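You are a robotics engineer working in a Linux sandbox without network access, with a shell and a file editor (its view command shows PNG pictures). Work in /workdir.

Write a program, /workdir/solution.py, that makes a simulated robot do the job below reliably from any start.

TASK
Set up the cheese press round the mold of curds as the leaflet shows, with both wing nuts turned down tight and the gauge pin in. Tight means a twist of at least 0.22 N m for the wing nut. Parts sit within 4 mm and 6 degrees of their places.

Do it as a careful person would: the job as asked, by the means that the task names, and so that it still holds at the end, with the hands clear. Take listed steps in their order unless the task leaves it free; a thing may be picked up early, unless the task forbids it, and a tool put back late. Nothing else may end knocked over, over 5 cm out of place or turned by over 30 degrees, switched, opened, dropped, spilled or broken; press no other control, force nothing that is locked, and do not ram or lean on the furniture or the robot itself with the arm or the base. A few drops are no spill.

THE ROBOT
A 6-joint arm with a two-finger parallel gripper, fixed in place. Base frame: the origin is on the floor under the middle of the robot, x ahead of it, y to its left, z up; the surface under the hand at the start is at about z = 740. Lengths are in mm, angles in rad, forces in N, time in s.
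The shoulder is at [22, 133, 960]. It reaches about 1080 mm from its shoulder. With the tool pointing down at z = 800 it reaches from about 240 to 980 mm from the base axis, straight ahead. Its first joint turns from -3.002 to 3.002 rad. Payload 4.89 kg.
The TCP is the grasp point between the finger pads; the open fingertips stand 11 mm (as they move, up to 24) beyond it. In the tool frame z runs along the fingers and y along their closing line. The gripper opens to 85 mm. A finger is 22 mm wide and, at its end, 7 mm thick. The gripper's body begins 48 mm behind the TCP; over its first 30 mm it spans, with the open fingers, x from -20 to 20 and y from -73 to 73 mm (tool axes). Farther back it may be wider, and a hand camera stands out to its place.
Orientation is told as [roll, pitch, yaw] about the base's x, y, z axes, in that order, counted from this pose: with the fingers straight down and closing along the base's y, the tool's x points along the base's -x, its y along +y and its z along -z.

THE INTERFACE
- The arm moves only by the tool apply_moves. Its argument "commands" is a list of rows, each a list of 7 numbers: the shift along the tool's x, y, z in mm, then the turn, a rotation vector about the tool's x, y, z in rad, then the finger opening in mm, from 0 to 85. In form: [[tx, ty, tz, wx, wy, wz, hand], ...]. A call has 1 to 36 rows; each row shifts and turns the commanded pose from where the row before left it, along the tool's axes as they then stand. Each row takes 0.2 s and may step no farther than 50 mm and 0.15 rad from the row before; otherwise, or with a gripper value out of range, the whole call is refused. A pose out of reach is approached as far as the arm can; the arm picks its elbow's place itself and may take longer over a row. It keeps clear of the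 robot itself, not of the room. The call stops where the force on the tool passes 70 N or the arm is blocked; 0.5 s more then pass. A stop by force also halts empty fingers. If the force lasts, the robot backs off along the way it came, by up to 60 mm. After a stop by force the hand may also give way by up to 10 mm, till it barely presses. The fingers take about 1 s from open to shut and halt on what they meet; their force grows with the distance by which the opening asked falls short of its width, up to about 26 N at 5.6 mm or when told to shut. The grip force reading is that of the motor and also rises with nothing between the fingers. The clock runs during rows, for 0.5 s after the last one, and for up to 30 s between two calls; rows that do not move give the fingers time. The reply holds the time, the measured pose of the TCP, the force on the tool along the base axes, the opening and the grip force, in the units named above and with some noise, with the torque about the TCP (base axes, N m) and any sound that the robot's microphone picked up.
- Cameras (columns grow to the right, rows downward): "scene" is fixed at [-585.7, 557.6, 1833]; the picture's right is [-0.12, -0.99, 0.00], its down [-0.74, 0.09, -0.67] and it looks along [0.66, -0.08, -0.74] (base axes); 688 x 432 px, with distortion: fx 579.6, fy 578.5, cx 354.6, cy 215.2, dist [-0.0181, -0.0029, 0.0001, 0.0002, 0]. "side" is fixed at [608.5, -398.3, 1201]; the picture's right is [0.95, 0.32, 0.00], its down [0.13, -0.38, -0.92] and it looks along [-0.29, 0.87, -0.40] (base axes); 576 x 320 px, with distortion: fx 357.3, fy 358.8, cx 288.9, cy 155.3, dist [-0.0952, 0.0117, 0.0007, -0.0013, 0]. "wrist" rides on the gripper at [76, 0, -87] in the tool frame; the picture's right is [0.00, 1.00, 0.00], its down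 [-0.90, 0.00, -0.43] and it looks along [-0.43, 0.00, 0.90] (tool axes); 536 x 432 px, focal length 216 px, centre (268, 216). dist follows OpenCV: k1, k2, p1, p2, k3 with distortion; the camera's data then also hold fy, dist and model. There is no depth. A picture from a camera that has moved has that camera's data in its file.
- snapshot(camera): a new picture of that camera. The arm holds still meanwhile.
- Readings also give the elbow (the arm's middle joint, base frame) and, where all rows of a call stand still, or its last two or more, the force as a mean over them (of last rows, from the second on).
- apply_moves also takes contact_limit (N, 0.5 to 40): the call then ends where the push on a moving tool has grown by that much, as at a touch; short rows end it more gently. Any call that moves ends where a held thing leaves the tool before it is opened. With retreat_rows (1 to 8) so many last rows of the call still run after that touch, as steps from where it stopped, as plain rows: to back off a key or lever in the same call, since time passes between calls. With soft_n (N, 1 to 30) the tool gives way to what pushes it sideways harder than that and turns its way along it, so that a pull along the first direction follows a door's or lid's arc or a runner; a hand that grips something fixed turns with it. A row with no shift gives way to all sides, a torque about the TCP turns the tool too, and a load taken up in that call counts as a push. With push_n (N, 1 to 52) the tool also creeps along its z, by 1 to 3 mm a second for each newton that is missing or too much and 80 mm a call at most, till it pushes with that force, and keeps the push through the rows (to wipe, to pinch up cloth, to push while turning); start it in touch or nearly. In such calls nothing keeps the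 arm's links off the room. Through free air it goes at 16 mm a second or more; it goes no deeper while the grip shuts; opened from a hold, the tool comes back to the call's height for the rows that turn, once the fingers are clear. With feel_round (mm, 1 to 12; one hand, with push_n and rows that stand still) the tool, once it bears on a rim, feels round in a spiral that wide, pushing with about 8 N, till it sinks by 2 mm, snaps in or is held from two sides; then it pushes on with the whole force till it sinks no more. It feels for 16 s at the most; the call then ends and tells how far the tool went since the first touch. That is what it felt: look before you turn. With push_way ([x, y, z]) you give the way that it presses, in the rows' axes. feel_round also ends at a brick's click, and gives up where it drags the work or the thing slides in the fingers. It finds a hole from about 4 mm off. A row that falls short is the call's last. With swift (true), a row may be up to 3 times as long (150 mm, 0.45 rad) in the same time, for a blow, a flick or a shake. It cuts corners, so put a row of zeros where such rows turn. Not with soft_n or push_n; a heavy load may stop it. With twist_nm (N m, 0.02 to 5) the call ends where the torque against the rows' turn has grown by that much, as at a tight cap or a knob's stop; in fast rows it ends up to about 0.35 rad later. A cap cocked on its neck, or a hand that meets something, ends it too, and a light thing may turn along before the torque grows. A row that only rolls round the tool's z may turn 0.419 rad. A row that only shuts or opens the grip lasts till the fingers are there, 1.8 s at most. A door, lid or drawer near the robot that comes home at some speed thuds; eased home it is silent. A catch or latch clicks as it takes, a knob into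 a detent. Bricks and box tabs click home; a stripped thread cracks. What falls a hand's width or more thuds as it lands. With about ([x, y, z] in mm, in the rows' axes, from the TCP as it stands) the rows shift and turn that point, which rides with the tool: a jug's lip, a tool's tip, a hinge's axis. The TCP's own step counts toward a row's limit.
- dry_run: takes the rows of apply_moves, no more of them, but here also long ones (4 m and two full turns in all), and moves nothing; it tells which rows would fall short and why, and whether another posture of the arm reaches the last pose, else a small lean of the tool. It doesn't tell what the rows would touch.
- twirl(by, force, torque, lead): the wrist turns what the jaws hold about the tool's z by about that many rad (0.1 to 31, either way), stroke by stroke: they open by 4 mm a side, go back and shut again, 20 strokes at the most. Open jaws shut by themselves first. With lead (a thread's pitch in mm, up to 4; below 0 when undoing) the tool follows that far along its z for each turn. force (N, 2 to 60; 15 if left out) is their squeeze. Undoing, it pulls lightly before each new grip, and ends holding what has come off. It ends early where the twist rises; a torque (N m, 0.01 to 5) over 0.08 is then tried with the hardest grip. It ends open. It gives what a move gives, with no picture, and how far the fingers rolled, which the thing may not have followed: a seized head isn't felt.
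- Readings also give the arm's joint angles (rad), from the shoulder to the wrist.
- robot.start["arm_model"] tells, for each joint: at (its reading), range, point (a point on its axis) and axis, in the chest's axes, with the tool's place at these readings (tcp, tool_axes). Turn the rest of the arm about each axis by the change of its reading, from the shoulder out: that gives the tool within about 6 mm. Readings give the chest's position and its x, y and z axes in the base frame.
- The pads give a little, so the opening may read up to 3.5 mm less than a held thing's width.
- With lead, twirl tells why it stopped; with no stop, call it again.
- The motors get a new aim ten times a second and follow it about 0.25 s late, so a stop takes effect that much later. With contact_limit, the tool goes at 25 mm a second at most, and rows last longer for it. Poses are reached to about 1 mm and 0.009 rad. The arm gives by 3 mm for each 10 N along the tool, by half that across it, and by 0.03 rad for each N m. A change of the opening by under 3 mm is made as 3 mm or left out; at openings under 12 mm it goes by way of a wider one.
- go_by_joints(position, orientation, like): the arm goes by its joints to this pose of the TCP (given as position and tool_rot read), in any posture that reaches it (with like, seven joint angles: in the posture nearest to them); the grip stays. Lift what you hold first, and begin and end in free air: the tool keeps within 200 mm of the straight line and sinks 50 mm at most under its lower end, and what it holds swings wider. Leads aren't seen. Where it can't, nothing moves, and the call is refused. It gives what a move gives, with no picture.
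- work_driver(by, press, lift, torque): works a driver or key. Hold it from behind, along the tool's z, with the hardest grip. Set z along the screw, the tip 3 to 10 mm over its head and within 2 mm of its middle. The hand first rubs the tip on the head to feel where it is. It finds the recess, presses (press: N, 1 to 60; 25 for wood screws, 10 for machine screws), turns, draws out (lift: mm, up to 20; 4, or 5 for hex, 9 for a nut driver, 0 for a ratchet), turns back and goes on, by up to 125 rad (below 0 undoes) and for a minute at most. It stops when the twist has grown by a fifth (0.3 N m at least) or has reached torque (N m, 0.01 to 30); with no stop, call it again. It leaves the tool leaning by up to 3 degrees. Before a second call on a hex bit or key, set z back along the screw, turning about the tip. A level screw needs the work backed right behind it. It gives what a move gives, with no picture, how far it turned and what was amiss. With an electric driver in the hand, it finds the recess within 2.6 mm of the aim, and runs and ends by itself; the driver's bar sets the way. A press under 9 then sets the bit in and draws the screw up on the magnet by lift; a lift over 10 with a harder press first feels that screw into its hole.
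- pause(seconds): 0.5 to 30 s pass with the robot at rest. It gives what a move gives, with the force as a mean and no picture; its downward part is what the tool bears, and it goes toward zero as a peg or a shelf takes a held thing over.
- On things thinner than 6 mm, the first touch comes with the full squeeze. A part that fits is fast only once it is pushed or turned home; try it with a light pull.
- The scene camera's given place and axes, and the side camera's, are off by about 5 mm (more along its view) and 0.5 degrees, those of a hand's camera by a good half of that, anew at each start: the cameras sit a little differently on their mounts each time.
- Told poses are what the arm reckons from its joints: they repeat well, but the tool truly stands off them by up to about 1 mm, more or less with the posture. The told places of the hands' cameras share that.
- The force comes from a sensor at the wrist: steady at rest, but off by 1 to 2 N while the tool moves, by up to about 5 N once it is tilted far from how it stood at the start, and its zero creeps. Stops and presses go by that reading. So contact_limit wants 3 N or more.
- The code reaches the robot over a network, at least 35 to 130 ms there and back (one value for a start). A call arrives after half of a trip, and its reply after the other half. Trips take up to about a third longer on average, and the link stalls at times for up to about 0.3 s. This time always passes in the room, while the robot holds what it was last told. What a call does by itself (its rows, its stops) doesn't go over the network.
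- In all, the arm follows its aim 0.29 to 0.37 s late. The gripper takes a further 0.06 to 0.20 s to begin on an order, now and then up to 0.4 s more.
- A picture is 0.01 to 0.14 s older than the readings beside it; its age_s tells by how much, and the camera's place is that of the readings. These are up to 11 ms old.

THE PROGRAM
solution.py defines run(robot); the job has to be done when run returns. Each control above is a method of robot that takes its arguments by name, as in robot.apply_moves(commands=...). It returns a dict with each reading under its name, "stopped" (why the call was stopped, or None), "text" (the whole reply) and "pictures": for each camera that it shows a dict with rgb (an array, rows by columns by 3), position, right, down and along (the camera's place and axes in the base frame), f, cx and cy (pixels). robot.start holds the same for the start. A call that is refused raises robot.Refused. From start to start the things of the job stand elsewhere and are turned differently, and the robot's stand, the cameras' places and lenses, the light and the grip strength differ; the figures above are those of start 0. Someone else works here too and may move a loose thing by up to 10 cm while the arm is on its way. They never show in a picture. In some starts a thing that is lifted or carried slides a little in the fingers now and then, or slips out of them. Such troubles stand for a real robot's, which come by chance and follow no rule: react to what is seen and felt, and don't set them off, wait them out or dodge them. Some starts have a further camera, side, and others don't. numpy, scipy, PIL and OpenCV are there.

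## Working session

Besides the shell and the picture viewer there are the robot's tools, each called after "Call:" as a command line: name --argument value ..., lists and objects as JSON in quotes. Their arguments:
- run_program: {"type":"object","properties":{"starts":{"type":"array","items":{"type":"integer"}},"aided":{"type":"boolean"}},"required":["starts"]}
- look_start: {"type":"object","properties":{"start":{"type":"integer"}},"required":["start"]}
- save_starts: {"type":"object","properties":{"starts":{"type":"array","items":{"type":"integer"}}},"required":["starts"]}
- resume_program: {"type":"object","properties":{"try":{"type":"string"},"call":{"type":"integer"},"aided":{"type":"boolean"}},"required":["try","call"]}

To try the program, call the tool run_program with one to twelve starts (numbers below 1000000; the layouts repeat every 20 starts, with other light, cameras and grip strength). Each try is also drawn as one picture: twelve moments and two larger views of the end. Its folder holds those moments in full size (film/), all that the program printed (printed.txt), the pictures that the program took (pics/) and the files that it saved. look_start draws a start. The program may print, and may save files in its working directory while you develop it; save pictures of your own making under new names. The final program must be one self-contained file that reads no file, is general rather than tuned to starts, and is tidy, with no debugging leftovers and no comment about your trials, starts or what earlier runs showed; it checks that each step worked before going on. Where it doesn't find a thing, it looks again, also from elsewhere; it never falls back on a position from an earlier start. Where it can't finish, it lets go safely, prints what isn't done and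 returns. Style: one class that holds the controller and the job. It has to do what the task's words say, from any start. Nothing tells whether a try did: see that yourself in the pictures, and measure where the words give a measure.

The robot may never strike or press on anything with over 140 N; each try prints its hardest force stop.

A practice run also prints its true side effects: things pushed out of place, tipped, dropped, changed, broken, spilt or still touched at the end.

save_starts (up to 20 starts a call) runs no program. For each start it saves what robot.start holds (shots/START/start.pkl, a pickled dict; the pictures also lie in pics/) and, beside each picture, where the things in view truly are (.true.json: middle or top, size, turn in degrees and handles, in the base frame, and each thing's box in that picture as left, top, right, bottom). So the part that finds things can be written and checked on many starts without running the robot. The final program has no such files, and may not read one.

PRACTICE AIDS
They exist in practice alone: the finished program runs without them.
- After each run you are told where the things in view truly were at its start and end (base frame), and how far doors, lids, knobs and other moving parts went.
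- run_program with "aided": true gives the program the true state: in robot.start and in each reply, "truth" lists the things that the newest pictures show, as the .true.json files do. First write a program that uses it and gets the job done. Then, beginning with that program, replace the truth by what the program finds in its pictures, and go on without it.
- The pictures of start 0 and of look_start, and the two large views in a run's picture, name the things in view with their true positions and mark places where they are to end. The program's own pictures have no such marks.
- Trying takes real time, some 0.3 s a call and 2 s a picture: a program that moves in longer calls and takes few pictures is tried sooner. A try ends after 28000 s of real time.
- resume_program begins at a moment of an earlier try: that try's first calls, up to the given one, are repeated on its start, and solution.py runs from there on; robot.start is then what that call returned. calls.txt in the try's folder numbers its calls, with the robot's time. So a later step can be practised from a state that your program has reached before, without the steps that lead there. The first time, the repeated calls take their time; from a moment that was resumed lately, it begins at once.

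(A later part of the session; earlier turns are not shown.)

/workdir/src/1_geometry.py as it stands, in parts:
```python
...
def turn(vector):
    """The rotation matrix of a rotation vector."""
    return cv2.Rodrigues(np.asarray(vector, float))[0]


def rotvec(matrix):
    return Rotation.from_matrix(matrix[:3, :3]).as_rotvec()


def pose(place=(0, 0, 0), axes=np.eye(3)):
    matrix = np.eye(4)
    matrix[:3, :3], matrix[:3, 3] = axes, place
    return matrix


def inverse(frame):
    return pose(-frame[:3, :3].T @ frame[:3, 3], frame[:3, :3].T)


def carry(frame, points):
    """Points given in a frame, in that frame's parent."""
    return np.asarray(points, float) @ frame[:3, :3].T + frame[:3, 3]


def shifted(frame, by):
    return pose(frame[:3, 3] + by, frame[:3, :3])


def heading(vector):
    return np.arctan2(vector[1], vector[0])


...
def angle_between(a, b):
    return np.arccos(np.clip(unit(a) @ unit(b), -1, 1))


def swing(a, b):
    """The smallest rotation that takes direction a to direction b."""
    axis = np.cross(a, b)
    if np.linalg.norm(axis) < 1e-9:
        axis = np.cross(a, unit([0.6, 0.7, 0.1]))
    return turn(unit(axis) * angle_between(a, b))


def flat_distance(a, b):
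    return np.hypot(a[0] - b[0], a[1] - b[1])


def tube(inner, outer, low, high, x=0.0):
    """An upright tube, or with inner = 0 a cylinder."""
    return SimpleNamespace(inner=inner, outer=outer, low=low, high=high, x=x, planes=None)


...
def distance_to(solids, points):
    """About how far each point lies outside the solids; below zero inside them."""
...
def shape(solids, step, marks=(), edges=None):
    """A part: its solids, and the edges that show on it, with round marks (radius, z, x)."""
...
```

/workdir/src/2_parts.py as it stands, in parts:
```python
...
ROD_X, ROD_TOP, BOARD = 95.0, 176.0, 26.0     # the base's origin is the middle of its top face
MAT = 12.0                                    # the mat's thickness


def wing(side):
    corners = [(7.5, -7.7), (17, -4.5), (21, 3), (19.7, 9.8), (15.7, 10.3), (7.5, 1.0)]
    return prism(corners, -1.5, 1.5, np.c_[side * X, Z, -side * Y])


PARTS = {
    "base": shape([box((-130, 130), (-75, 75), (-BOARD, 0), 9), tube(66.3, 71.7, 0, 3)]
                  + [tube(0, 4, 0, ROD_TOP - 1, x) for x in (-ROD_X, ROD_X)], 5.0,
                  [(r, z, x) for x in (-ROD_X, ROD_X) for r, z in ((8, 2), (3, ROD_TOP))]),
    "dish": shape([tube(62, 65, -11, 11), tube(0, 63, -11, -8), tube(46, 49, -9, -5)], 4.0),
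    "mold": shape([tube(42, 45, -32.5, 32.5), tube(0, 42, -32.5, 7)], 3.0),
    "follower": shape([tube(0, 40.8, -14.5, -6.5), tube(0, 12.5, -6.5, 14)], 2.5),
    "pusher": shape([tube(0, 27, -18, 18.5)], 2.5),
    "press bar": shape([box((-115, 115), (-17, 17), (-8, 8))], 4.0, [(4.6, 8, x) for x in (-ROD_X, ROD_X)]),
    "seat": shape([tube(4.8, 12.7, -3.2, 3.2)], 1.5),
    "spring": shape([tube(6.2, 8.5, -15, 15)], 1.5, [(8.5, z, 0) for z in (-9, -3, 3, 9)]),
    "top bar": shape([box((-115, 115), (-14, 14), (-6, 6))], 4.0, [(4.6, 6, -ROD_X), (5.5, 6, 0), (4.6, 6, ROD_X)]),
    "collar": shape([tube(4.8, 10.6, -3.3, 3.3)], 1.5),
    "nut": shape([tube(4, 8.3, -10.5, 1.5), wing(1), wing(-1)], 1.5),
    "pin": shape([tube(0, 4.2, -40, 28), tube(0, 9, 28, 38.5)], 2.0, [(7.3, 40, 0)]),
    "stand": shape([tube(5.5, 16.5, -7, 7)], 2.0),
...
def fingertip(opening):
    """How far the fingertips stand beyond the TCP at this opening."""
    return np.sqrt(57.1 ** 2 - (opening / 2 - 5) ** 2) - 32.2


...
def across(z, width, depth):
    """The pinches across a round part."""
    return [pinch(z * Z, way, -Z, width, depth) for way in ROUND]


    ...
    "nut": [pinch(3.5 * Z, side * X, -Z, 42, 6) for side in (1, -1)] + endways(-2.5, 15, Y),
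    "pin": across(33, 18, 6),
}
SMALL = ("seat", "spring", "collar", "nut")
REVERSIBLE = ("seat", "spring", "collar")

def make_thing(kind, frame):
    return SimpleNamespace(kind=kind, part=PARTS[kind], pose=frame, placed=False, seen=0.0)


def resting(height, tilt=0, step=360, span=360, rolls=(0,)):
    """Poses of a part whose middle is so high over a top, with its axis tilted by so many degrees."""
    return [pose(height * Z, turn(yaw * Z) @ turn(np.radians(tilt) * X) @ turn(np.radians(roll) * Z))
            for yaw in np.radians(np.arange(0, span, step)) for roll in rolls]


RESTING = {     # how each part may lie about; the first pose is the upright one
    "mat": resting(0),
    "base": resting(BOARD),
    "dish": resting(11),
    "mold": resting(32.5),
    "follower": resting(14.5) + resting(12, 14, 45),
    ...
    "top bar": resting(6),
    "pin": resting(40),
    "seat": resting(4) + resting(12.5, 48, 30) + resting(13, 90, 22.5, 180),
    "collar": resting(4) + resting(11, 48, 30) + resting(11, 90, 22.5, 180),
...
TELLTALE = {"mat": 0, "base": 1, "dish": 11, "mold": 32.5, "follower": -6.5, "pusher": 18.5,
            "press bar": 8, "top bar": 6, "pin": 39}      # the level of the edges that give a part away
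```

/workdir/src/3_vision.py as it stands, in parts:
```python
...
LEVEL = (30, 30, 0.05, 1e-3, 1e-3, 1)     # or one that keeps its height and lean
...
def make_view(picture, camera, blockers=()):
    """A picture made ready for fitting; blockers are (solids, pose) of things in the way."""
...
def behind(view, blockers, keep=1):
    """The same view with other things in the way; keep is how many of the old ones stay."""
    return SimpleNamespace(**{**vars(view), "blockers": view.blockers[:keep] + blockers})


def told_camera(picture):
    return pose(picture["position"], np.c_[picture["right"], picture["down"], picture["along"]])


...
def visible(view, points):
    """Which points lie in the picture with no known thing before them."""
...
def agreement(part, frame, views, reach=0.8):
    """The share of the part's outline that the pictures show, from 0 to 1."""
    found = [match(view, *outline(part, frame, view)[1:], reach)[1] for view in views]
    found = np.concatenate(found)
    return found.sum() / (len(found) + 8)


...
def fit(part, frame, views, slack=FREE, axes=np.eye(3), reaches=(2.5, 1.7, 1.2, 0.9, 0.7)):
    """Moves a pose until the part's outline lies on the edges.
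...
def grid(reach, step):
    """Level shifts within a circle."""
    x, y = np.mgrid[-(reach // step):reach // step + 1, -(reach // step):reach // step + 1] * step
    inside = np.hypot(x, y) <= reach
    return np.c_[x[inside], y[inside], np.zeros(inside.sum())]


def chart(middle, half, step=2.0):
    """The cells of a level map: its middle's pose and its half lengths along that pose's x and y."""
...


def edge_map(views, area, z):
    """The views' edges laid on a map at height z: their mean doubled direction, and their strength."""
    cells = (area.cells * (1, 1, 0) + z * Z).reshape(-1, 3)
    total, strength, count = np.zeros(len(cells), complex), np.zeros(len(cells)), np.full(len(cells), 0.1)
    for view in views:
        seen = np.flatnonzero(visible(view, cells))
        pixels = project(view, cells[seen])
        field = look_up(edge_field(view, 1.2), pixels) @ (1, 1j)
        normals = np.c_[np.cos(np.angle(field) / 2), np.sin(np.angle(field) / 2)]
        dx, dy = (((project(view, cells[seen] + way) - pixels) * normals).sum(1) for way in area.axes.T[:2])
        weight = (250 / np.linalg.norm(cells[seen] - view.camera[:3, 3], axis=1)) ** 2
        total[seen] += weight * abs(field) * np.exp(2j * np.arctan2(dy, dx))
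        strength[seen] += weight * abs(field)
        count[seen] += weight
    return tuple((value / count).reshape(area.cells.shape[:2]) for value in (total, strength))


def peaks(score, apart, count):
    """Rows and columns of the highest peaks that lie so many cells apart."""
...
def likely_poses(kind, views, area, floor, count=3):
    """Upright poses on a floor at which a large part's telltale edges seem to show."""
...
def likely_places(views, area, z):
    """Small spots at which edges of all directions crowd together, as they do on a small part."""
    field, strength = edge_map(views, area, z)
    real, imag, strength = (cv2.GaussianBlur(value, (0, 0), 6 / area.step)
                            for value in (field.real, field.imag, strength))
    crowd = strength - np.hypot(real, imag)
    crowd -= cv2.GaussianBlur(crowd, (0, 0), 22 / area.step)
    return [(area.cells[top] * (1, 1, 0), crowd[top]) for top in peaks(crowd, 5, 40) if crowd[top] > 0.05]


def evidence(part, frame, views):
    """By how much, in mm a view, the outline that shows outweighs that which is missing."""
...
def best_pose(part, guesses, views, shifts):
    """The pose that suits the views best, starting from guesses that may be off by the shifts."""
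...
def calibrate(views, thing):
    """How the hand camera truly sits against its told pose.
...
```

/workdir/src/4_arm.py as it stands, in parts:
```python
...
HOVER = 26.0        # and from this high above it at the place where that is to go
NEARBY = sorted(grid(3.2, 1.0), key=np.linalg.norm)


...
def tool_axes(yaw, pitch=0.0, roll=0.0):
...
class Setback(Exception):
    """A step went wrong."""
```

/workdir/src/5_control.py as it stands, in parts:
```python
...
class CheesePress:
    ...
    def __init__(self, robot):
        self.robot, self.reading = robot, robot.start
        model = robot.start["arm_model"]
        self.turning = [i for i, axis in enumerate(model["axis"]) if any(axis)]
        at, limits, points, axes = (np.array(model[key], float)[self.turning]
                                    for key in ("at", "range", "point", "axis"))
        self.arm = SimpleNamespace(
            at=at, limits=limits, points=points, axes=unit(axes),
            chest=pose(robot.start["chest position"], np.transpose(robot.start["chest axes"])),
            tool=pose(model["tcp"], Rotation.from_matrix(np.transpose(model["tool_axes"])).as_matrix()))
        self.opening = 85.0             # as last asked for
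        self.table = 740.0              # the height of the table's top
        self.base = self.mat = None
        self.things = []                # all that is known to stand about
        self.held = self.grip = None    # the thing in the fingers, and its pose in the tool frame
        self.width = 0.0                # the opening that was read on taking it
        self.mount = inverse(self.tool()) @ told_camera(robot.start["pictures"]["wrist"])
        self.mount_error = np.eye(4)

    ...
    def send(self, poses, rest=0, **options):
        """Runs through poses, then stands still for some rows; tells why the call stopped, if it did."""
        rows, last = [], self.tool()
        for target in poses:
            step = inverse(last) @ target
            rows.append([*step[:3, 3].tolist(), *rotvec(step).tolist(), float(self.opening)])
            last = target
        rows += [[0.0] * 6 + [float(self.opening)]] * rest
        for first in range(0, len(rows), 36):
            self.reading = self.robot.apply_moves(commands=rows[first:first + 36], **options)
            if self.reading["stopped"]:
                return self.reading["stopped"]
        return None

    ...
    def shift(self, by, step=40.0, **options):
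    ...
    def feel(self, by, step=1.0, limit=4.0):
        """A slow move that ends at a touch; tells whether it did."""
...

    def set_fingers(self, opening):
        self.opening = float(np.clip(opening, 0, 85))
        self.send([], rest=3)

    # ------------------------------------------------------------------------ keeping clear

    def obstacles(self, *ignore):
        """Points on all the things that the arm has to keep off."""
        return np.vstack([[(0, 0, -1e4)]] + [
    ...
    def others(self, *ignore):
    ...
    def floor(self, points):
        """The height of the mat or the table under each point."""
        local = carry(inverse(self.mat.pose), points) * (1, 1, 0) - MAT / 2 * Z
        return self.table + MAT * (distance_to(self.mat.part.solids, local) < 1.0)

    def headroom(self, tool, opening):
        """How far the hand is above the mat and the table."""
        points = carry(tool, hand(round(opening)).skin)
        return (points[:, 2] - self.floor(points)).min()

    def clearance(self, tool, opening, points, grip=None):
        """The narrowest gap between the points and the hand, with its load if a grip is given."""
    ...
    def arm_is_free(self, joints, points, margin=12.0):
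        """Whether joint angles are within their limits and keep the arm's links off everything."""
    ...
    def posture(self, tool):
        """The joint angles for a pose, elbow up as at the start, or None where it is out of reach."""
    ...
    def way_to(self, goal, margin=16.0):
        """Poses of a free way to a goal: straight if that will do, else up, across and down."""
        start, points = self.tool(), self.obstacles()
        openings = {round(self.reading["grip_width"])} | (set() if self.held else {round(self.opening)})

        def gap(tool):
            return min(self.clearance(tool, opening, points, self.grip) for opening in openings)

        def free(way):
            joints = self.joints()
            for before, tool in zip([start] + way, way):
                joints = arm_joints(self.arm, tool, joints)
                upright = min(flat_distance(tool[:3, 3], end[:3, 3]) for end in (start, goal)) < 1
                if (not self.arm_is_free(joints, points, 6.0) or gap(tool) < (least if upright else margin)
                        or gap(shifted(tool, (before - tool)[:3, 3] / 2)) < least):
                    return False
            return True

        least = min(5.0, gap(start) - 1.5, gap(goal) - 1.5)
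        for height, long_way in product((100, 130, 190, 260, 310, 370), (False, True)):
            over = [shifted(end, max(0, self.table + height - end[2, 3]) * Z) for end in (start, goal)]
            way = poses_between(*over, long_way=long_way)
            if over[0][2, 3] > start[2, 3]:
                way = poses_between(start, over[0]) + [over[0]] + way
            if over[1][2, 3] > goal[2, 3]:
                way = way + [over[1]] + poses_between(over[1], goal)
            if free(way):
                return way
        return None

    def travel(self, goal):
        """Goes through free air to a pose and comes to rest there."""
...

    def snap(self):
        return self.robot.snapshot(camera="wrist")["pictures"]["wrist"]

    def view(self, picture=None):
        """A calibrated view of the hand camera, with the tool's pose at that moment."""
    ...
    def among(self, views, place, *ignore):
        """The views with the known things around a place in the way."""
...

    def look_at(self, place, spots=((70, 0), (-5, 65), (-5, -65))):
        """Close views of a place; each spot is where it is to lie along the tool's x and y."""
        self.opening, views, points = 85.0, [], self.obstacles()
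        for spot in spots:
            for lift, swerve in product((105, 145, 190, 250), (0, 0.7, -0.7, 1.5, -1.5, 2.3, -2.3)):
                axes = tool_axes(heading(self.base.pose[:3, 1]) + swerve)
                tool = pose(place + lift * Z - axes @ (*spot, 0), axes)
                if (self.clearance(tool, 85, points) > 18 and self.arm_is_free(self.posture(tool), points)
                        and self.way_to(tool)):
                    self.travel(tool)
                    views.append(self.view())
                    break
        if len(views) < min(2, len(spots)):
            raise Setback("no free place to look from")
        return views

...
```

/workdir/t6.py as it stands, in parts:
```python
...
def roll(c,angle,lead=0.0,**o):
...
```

```bash
cd /workdir && cp -r src /tmp/src_backup_$(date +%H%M) && python3 - <<'EOF'
def sub(path,pairs):
    s=open(path).read()
    for a,b in pairs:
        assert s.count(a)==1,(path,a,s.count(a))
        s=s.replace(a,b)
    open(path,'w').write(s)

sub('src/2_parts.py',[
('''MAT = 12.0                                    # the mat's thickness
''','''MAT = 12.0                                    # the mat's thickness
PITCH, HUB = 1.25, 16.6                       # of a nut's thread, and the width of its hub
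TIGHT = 0.34                                  # N m; leaves a margin over the 0.22 that is asked for

STEPS = [   # part, its place along the base, its height over the board, how far it is lowered in, its guide
    SimpleNamespace(kind=kind, x=x, height=height, drop=drop, guide=guide)
    for kind, places, height, drop, guide in [
        ("dish", [0], 11.7, 3, "base"),
        ("mold", [0], 37, 3, "dish"),
        ("follower", [0], 58.7, 25, "mold"),
        ("pusher", [0], 73, 19, "follower"),
        ("press bar", [0], 100, 84, "rod"),
        ("seat", [ROD_X, -ROD_X], 112, 68, "rod"),
        ("spring", [ROD_X, -ROD_X], 132, 60, "rod"),
        ("top bar", [0], 154, 28, "rod"),
        ("collar", [ROD_X, -ROD_X], 164, 16, "rod"),
        ("nut", [ROD_X, -ROD_X], 182.5, 4, "rod"),
        ("pin", [0], 180, 52, "top bar")]
    for x in places]
'''),
('''"pin": shape([tube(0, 4.2, -40, 28), tube(0, 9, 28, 38.5)], 2.0, [(7.3, 40, 0)]),''',
 '''"pin": shape([tube(0, 4.2, -73, -5), tube(0, 9, -5, 5.5)], 2.0, [(7.3, 7, 0)]),'''),
('''    "pin": across(33, 18, 6),
}
SMALL = ("seat", "spring", "collar", "nut")
''','''    "pin": across(0, 18, 6),
}
LARGE = ("dish", "mold", "follower", "press bar", "top bar", "pusher")
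SMALL = ("seat", "spring", "collar", "nut", "pin")
'''),
('''    "pin": resting(40),
''','''    "pin": resting(73) + resting(9, 86, 6),
'''),
('''"press bar": 8, "top bar": 6, "pin": 39}      # the level''','''"press bar": 8, "top bar": 6, "pin": 6}       # the level'''),
('''placed=False, seen=0.0)''','''placed=False, seen=0.0, evidence=0.0)'''),
])

sub('src/3_vision.py',[
('''    """The views' edges laid on a map at height z: their mean doubled direction, and their strength."""
    cells = (area.cells * (1, 1, 0) + z * Z).reshape(-1, 3)
''','''    """The views' edges laid on a map at heights z: their mean doubled direction, and their strength."""
    cells = (area.cells * (1, 1, 0) + np.multiply.outer(z, Z)).reshape(-1, 3)
'''),
('''    return [(area.cells[top] * (1, 1, 0), crowd[top]) for top in peaks(crowd, 5, 40) if crowd[top] > 0.05]
''','''    return [area.cells[top] for top in peaks(crowd, 5, 30) if crowd[top] > 0.06]
'''),
])
sub('src/1_geometry.py',[
('''def tube(''','''def facing_away(frame):
    """A level pose, turned round if need be so that its y points away from the robot."""
    return frame @ pose(axes=turn(np.pi * (frame[:2, 1] @ frame[:2, 3] < 0) * Z))


def levelled(frame):
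    """The nearest pose whose z is upright or upside down."""
    return pose(frame[:3, 3], swing(frame[:3, 2], np.copysign(1, frame[2, 2]) * Z) @ frame[:3, :3])


def tube('''),
])
sub('src/4_arm.py',[
('''NEARBY = sorted(grid(3.2, 1.0), key=np.linalg.norm)
''',''),
])

s=open('src/5_control.py').read()
a=s.index('    def look_at(self')
s=s[:a]+'''    def look_at(self, place, spots=((70, 0), (-5, 65), (-5, -65)), lowest=105):
        """Views of a place from above; each spot is where it is to lie along the tool's x and y."""
        if not self.held:
            self.opening = 85.0
        views, points = [], self.obstacles()
        for spot in spots:
            for lift, swerve in product((0, 40, 85, 145), (0, 0.7, -0.7, 1.5, -1.5, 2.3, -2.3)):
                axes = tool_axes(heading(self.base.pose[:3, 1]) + swerve)
                tool = pose(place + (lowest + lift) * Z - axes @ (*spot, 0), axes)
                if (self.clearance(tool, 85, points, self.grip) > 18
                        and self.arm_is_free(self.posture(tool), points) and self.way_to(tool)):
                    self.travel(tool)
                    views.append(self.view())
                    break
        return views

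'''
s=s.replace('''            rows.append([*step[:3, 3].tolist(), *rotvec(step).tolist(), float(self.opening)])''',
'''            rows.append(np.r_[step[:3, 3], rotvec(step), self.opening].round(6).tolist())''')
s=s.replace('''    def set_fingers(self, opening):''','''    def roll(self, angle, lead=0.0, step=0.4, **options):
        """Rolls the tool about its z, and follows a thread of this lead."""
        tool, count = self.tool(), int(np.ceil(abs(angle) / step))
        return self.send([tool @ pose(lead * part / (2 * np.pi) * Z, turn(part * Z))
                          for part in angle * np.arange(1, count + 1) / count], **options)

    def set_fingers(self, opening):''')
s=s.replace('''        self.send([], rest=3)

    # ------------------------------------------------------------------------ keeping clear''','''        self.send([], rest=3)

    def holding(self):
        return self.reading["grip_width"] > self.opening + 1.5

    # ------------------------------------------------------------------------ keeping clear''')
s=s.replace('''        """The height of the mat or the table under each point."""
        local = carry(inverse(self.mat.pose), points) * (1, 1, 0) - MAT / 2 * Z
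        return self.table + MAT * (distance_to(self.mat.part.solids, local) < 1.0)
''','''        """The height of the board, the mat or the table under each point."""
        height = np.full(len(points), self.table)
        for thing in (self.mat, self.base):
            local = carry(inverse(thing.pose), points) * (1, 1, 0) - 5 * Z
            height[distance_to(thing.part.solids[:1], local) < 1.0] = thing.pose[2, 3]
        return height
''')
s=s.replace('''        """How far the hand is above the mat and the table."""''','''        """How far the hand is above the floor under it."""''')
s=s.replace('''product((100, 130, 190, 260, 310, 370)''','''product((125, 190, 260, 310, 370)''')
s=s.replace('''        self.width = 0.0                # the opening that was read on taking it
''','''        self.width = 0.0                # the opening that was read on taking it
        self.failed = []                # tool poses of grasps that didn't work
''')
open('src/5_control.py','w').write(s)

open('src/6_search.py','w').write('''    # ------------------------------------------------------------------------ getting one's bearings

    def spot(self, kind, views, area, floor):
        """The pose of the base or the mat as the views show it in an area, or None."""
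        part = PARTS[kind]
        fits = [fit(part, frame, views, LEVEL, reaches=(4, 3, 2, 1.4, 1))
                for frame in likely_poses(kind, views, area, floor)]
        frame = max(fits, key=lambda frame: agreement(part, frame, views))
        return facing_away(frame) if agreement(part, frame, views) > 0.4 else None

    def find_base(self):
        """Finds the base roughly: in the scene camera's picture, or else from above."""
        self.shift(max(0, self.table + 350 - self.tool()[2, 3]) * Z)
        high, area = self.tool(), chart(pose(), (1100, 1100), 4.0)
        for angle in (None, 0, 0.6, -0.6, 1.2, -1.2):
            if angle is not None:
                self.travel(pose(axes=turn(angle * Z)) @ high)
            picture = self.snap("scene" if angle is None else "wrist")
            frame = self.spot("base", [make_view(picture, told_camera(picture))], area, self.table + MAT)
            if frame is not None:
                self.base = make_thing("base", frame)
                self.things = [self.base]
                return
        raise Setback("the base is nowhere to be seen")

    def calibrate_camera(self):
        """Finds the base exactly, and on it the hand camera's true pose; returns the views taken."""
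        pictures, mounts, away = [], [], heading(self.base.pose[:3, 1])
        for yaw, pitch in ((1.5, 0), (-1.5, 0), (0, -0.4), (0, 0.35)):
            self.travel(pose(carry(self.base.pose, (0, -70, 282)), tool_axes(away + yaw, pitch)))
            pictures.append(self.snap())
            mounts.append(inverse(self.tool()) @ told_camera(pictures[-1]))
        mount = np.mean(mounts, axis=0)
        self.mount = pose(mount[:3, 3], Rotation.from_matrix(mount[:3, :3]).as_matrix())
        self.mount_error = np.eye(4)
        views = [self.view(picture) for picture in pictures]
        frame = self.spot("base", views, chart(self.base.pose, (280, 240), 3.0), self.table + MAT)
        if frame is None:
            raise Setback("the base is no longer where it was")
        self.base.pose = frame
        self.touch_board()
        self.mount_error = calibrate(views, self.base)
        if min(agreement(self.base.part, self.base.pose, [view]) for view in views) < 0.45:
            raise Setback("the hand camera's pictures of the base don't agree")
        return views

    def touch_board(self):
        """Feels how high the base's top is."""
        self.opening = 20.0
        self.travel(pose(carry(self.base.pose, (0, 0, 50)), tool_axes(heading(self.base.pose[:3, 1]))))
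        touched = self.feel(-45 * Z)
        top = self.tool()[2, 3] - fingertip(20)
        self.shift(40 * Z)
        if not touched:
            raise Setback("the base's top can't be felt")
        self.base.pose[2, 3], self.table = top, top - BOARD - MAT

    def survey(self, views):
        """Finds the mat and all the parts."""
        frame = self.spot("mat", views, chart(self.base.pose, (560, 320), 4.0), self.table)
        if frame is None:
            raise Setback("the mat is nowhere to be seen")
        self.mat = make_thing("mat", frame)
        self.things.append(make_thing("leaflet", frame @ pose((-110, 195, -MAT), turn(-0.52 * X))))
        for x in (-330, -170, 20, 220, 400):
            views += self.look_at(carry(frame, (x, -70, 0)), [(0, 0)], 235)
        self.mat.pose = fit(self.mat.part, frame, self.among(views, frame[:3, 3]), LEVEL)
        area = chart(frame @ pose(-40 * Y), (500, 200))
        self.scan_large(views, area)
        self.search(LARGE + SMALL, frame[:3, 3], self.leads(views, area))

    def follow_base(self):
        """Finds the base anew, with all that is on it; tells whether it has moved."""
        before = self.base.pose
        views = self.look_at(before[:3, 3], ((-40, 90), (-40, -90)), 300)
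        if self.held:
            views = [behind(view, [(self.held.part.solids, view.tool @ self.grip)]) for view in views]
        stack, fits = [thing for thing in self.things if thing.placed], []
        for frame in likely_poses("base", views, chart(before, (280, 240), 3.0), self.table + MAT):
            frame = facing_away(frame)
            blockers = [(thing.part.solids, frame @ inverse(before) @ thing.pose) for thing in stack]
            masked = [behind(view, blockers, 2) for view in views]
            frame = fit(self.base.part, frame, masked, LEVEL)
            fits.append((agreement(self.base.part, frame, masked), frame))
        seen, frame = max(fits, key=lambda item: item[0])
        if seen < 0.35:
            raise Setback("the base is no longer to be seen")
        for thing in stack + [self.base]:
            thing.pose = frame @ inverse(before) @ thing.pose
        return np.linalg.norm(carry(frame, ROD_X * X) - carry(before, ROD_X * X)) > 3

    # ------------------------------------------------------------------------ finding things

    def known(self, kind):
        return [thing for thing in self.things if thing.kind == kind]

    def missing(self, kinds):
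        return [kind for kind in kinds if len(self.known(kind)) < sum(step.kind == kind for step in STEPS)]

    def unmasked(self, views):
        """The views without what the known things hide."""
        blockers = [(thing.part.solids, thing.pose) for thing in self.others(self.held) + [self.mat]]
        return [behind(view, blockers) for view in views]

    def best_views(self, views, place, count=4):
        """The nearest of the views that show a place, with the known things in the way."""
        probes = place + grid(10, 10)
        views = [view for view in self.among(views, place) if visible(view, probes).mean() > 0.5]
        return sorted(views, key=lambda view: np.linalg.norm(view.camera[:3, 3] - place))[:count]

    def judged(self, kind, frame, views):
        """A thing at a pose, with how well the views bear it out."""
        thing = make_thing(kind, frame)
        thing.seen, thing.evidence = agreement(thing.part, frame, views), evidence(thing.part, frame, views)
        thing.sure = thing.evidence > 34 if kind in SMALL else thing.seen > (0.6 if "bar" in kind else 0.45)
        return thing

    def identify(self, kind, views, guess, reach, rests=None):
        """A thing of this kind as it best suits the views, near a level guess of where it rests."""
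        place, part = guess[:3, 3] * (1, 1, 0), PARTS[kind]
        floors = np.unique(self.floor(place + grid(part.radius + 4, part.radius / 2)))
        guesses = [pose(place, guess[:3, :3]) @ rest for rest in rests or RESTING[kind]]
        frame = best_pose(part, guesses, views, np.vstack([grid(reach, 2.0) + z * Z for z in floors]))
        heights = floors + RESTING[kind][0][2, 3]
        level = heights[abs(heights - frame[2, 3]).argmin()]
        points = carry(frame, part.skin)
        gap = (points[:, 2] - self.floor(points)).min()
        up = frame[:3, 2] * (np.sign(frame[2, 2]) if kind in REVERSIBLE else 1)
        if angle_between(up, Z) < 0.1 and abs(level - frame[2, 3]) < 3 and kind != "pin":
            frame = fit(part, pose((*frame[:2, 3], level), turn(heading(frame[:3, 0]) * Z)), views, LEVEL)
        elif abs(up[2]) < 0.2 and len(floors) == 1 and abs(gap) < 3:
            frame = fit(part, shifted(frame, -gap * Z), views, (3, 3, 0.2, 0.3, 0.3, 0.3))
        return self.judged(kind, frame, views)

    def scan_large(self, views, area):
        """Takes note of the missing parts that the views show standing upright in an area."""
        for kind in self.missing(LARGE + ("pin",)):
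            found = []
            for guess in likely_poses(kind, self.unmasked(views), area, self.table + MAT):
                near = self.best_views(views, guess[:3, 3] + 8 * Z, 6)
                if len(near) > 1:
                    found.append(self.identify(kind, near, guess, 6, RESTING[kind][:1] * (kind == "pin")))
            found = [thing for thing in found if thing.sure]
            if found:
                self.things.append(max(found, key=lambda thing: thing.seen))
                if kind == "pin" and not self.known("stand"):
                    self.things.append(make_thing("stand", pose(carry(self.things[-1].pose, -66 * Z))))

    def leads(self, views, area):
        """Places where the views show something small that isn't known yet."""
        z = self.floor(area.cells.reshape(-1, 3)).reshape(area.cells.shape[:2]) + 6
        places = likely_places(self.unmasked(views), area, z)
        return [place * (1, 1, 0) + (self.floor(place[None])[0] + 6) * Z for place in places]

    def scan(self, views, place):
        """Takes note of the missing parts that close views show around a place."""
        self.scan_large(views, chart(pose(place), (230, 230)))
        for lead in self.leads(views, chart(pose(place), (120, 120)))[:10]:
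            near = self.best_views(views, lead)
            taken = np.linalg.norm(self.obstacles() - lead, axis=1).min() < 7
            if self.missing(SMALL) and len(near) > 1 and not taken:
                kinds = [kind for kind in SMALL if kind != "pin" or self.missing([kind])]
                best = max((self.identify(kind, near, pose(lead), 8) for kind in kinds),
                           key=lambda thing: thing.evidence)
                if best.sure and self.missing([best.kind]):
                    self.things.append(best)

    def search(self, kinds, near, leads=()):
        """Looks at the leads, then all over the table from near to far, till no such part is missing."""
        raster = chart(self.mat.pose @ pose(-50 * Y), (480, 180), 120.0).cells.reshape(-1, 3)
        visited = []
        for place in list(leads) + sorted(raster, key=lambda place: flat_distance(place, near)):
            explained = np.linalg.norm(self.obstacles() - place, axis=1).min() < 12
            if not self.missing(kinds):
                return
            if not explained and all(flat_distance(place, other) > 70 for other in visited):
                visited.append(place)
                views = self.look_at(place, ((20, 55), (20, -55)), 125)
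                if len(views) > 1:
                    self.scan(views, place)
        if self.missing(kinds):
            raise Setback(f"the {self.missing(kinds)[0]} is nowhere to be seen")

    def find(self, kind):
        """A part of this kind that is still to be placed, just as it lies now."""
        for _ in range(4):
            self.search([kind], self.tool()[:3, 3]) if all(t.placed for t in self.known(kind)) else None
            old = next(thing for thing in self.known(kind) if not thing.placed)
            place = old.pose[:3, 3]
            views = self.look_at(place)
            self.things = self.others(old)
            if len(views) > 1:
                near = self.among(views, place)
                guess = pose(place, turn(heading(old.pose[:3, 0]) * Z))
                for thing in (self.identify(kind, near, guess, 6),
                              self.judged(kind, fit(old.part, old.pose, near), near)):
                    if thing.sure:
                        self.things.append(thing)
                        return thing
                self.scan(views, place)
            if all(thing.placed for thing in self.known(kind)):
                self.search([kind], place)
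        raise Setback(f"the {kind} can't be made out")

''')
s=open('src/5_control.py').read()
s=s.replace('''    def snap(self):
        return self.robot.snapshot(camera="wrist")["pictures"]["wrist"]''','''    def snap(self, camera="wrist"):
        return self.robot.snapshot(camera=camera)["pictures"][camera]''')
open('src/5_control.py','w').write(s)
EOF
```

```text
(no output)
```

```bash
cd /workdir; ls; wc -l src/*.py; cat build.py
```

```text
__pycache__
build.py
cal.py
ck
collect.py
core.py
dev.py
devlib.py
geo.py
mont.py
off.py
ortho.py
pics
runs
rv.py
shots
show.sh
solution.py
src
start0
t1.py
t2.py
t3.py
t4.py
t5.py
t6.py
tool_list.py
viz.py
  193 src/1_geometry.py
  150 src/2_parts.py
  285 src/3_vision.py
   62 src/4_arm.py
  219 src/5_control.py
  204 src/6_search.py
  187 src/7_hands.py
 1300 total
import glob,sys
src=''.join(open(f).read() for f in sorted(glob.glob('/workdir/src/[0-9]_*.py')))
src=src.rstrip()+'\n'
open('/workdir/core.py','w').write(src)
if len(sys.argv)>1:
    open('/workdir/solution.py','w').write(src+('' if sys.argv[1]=='final' else '\n\n'+open(sys.argv[1]).read()))
```

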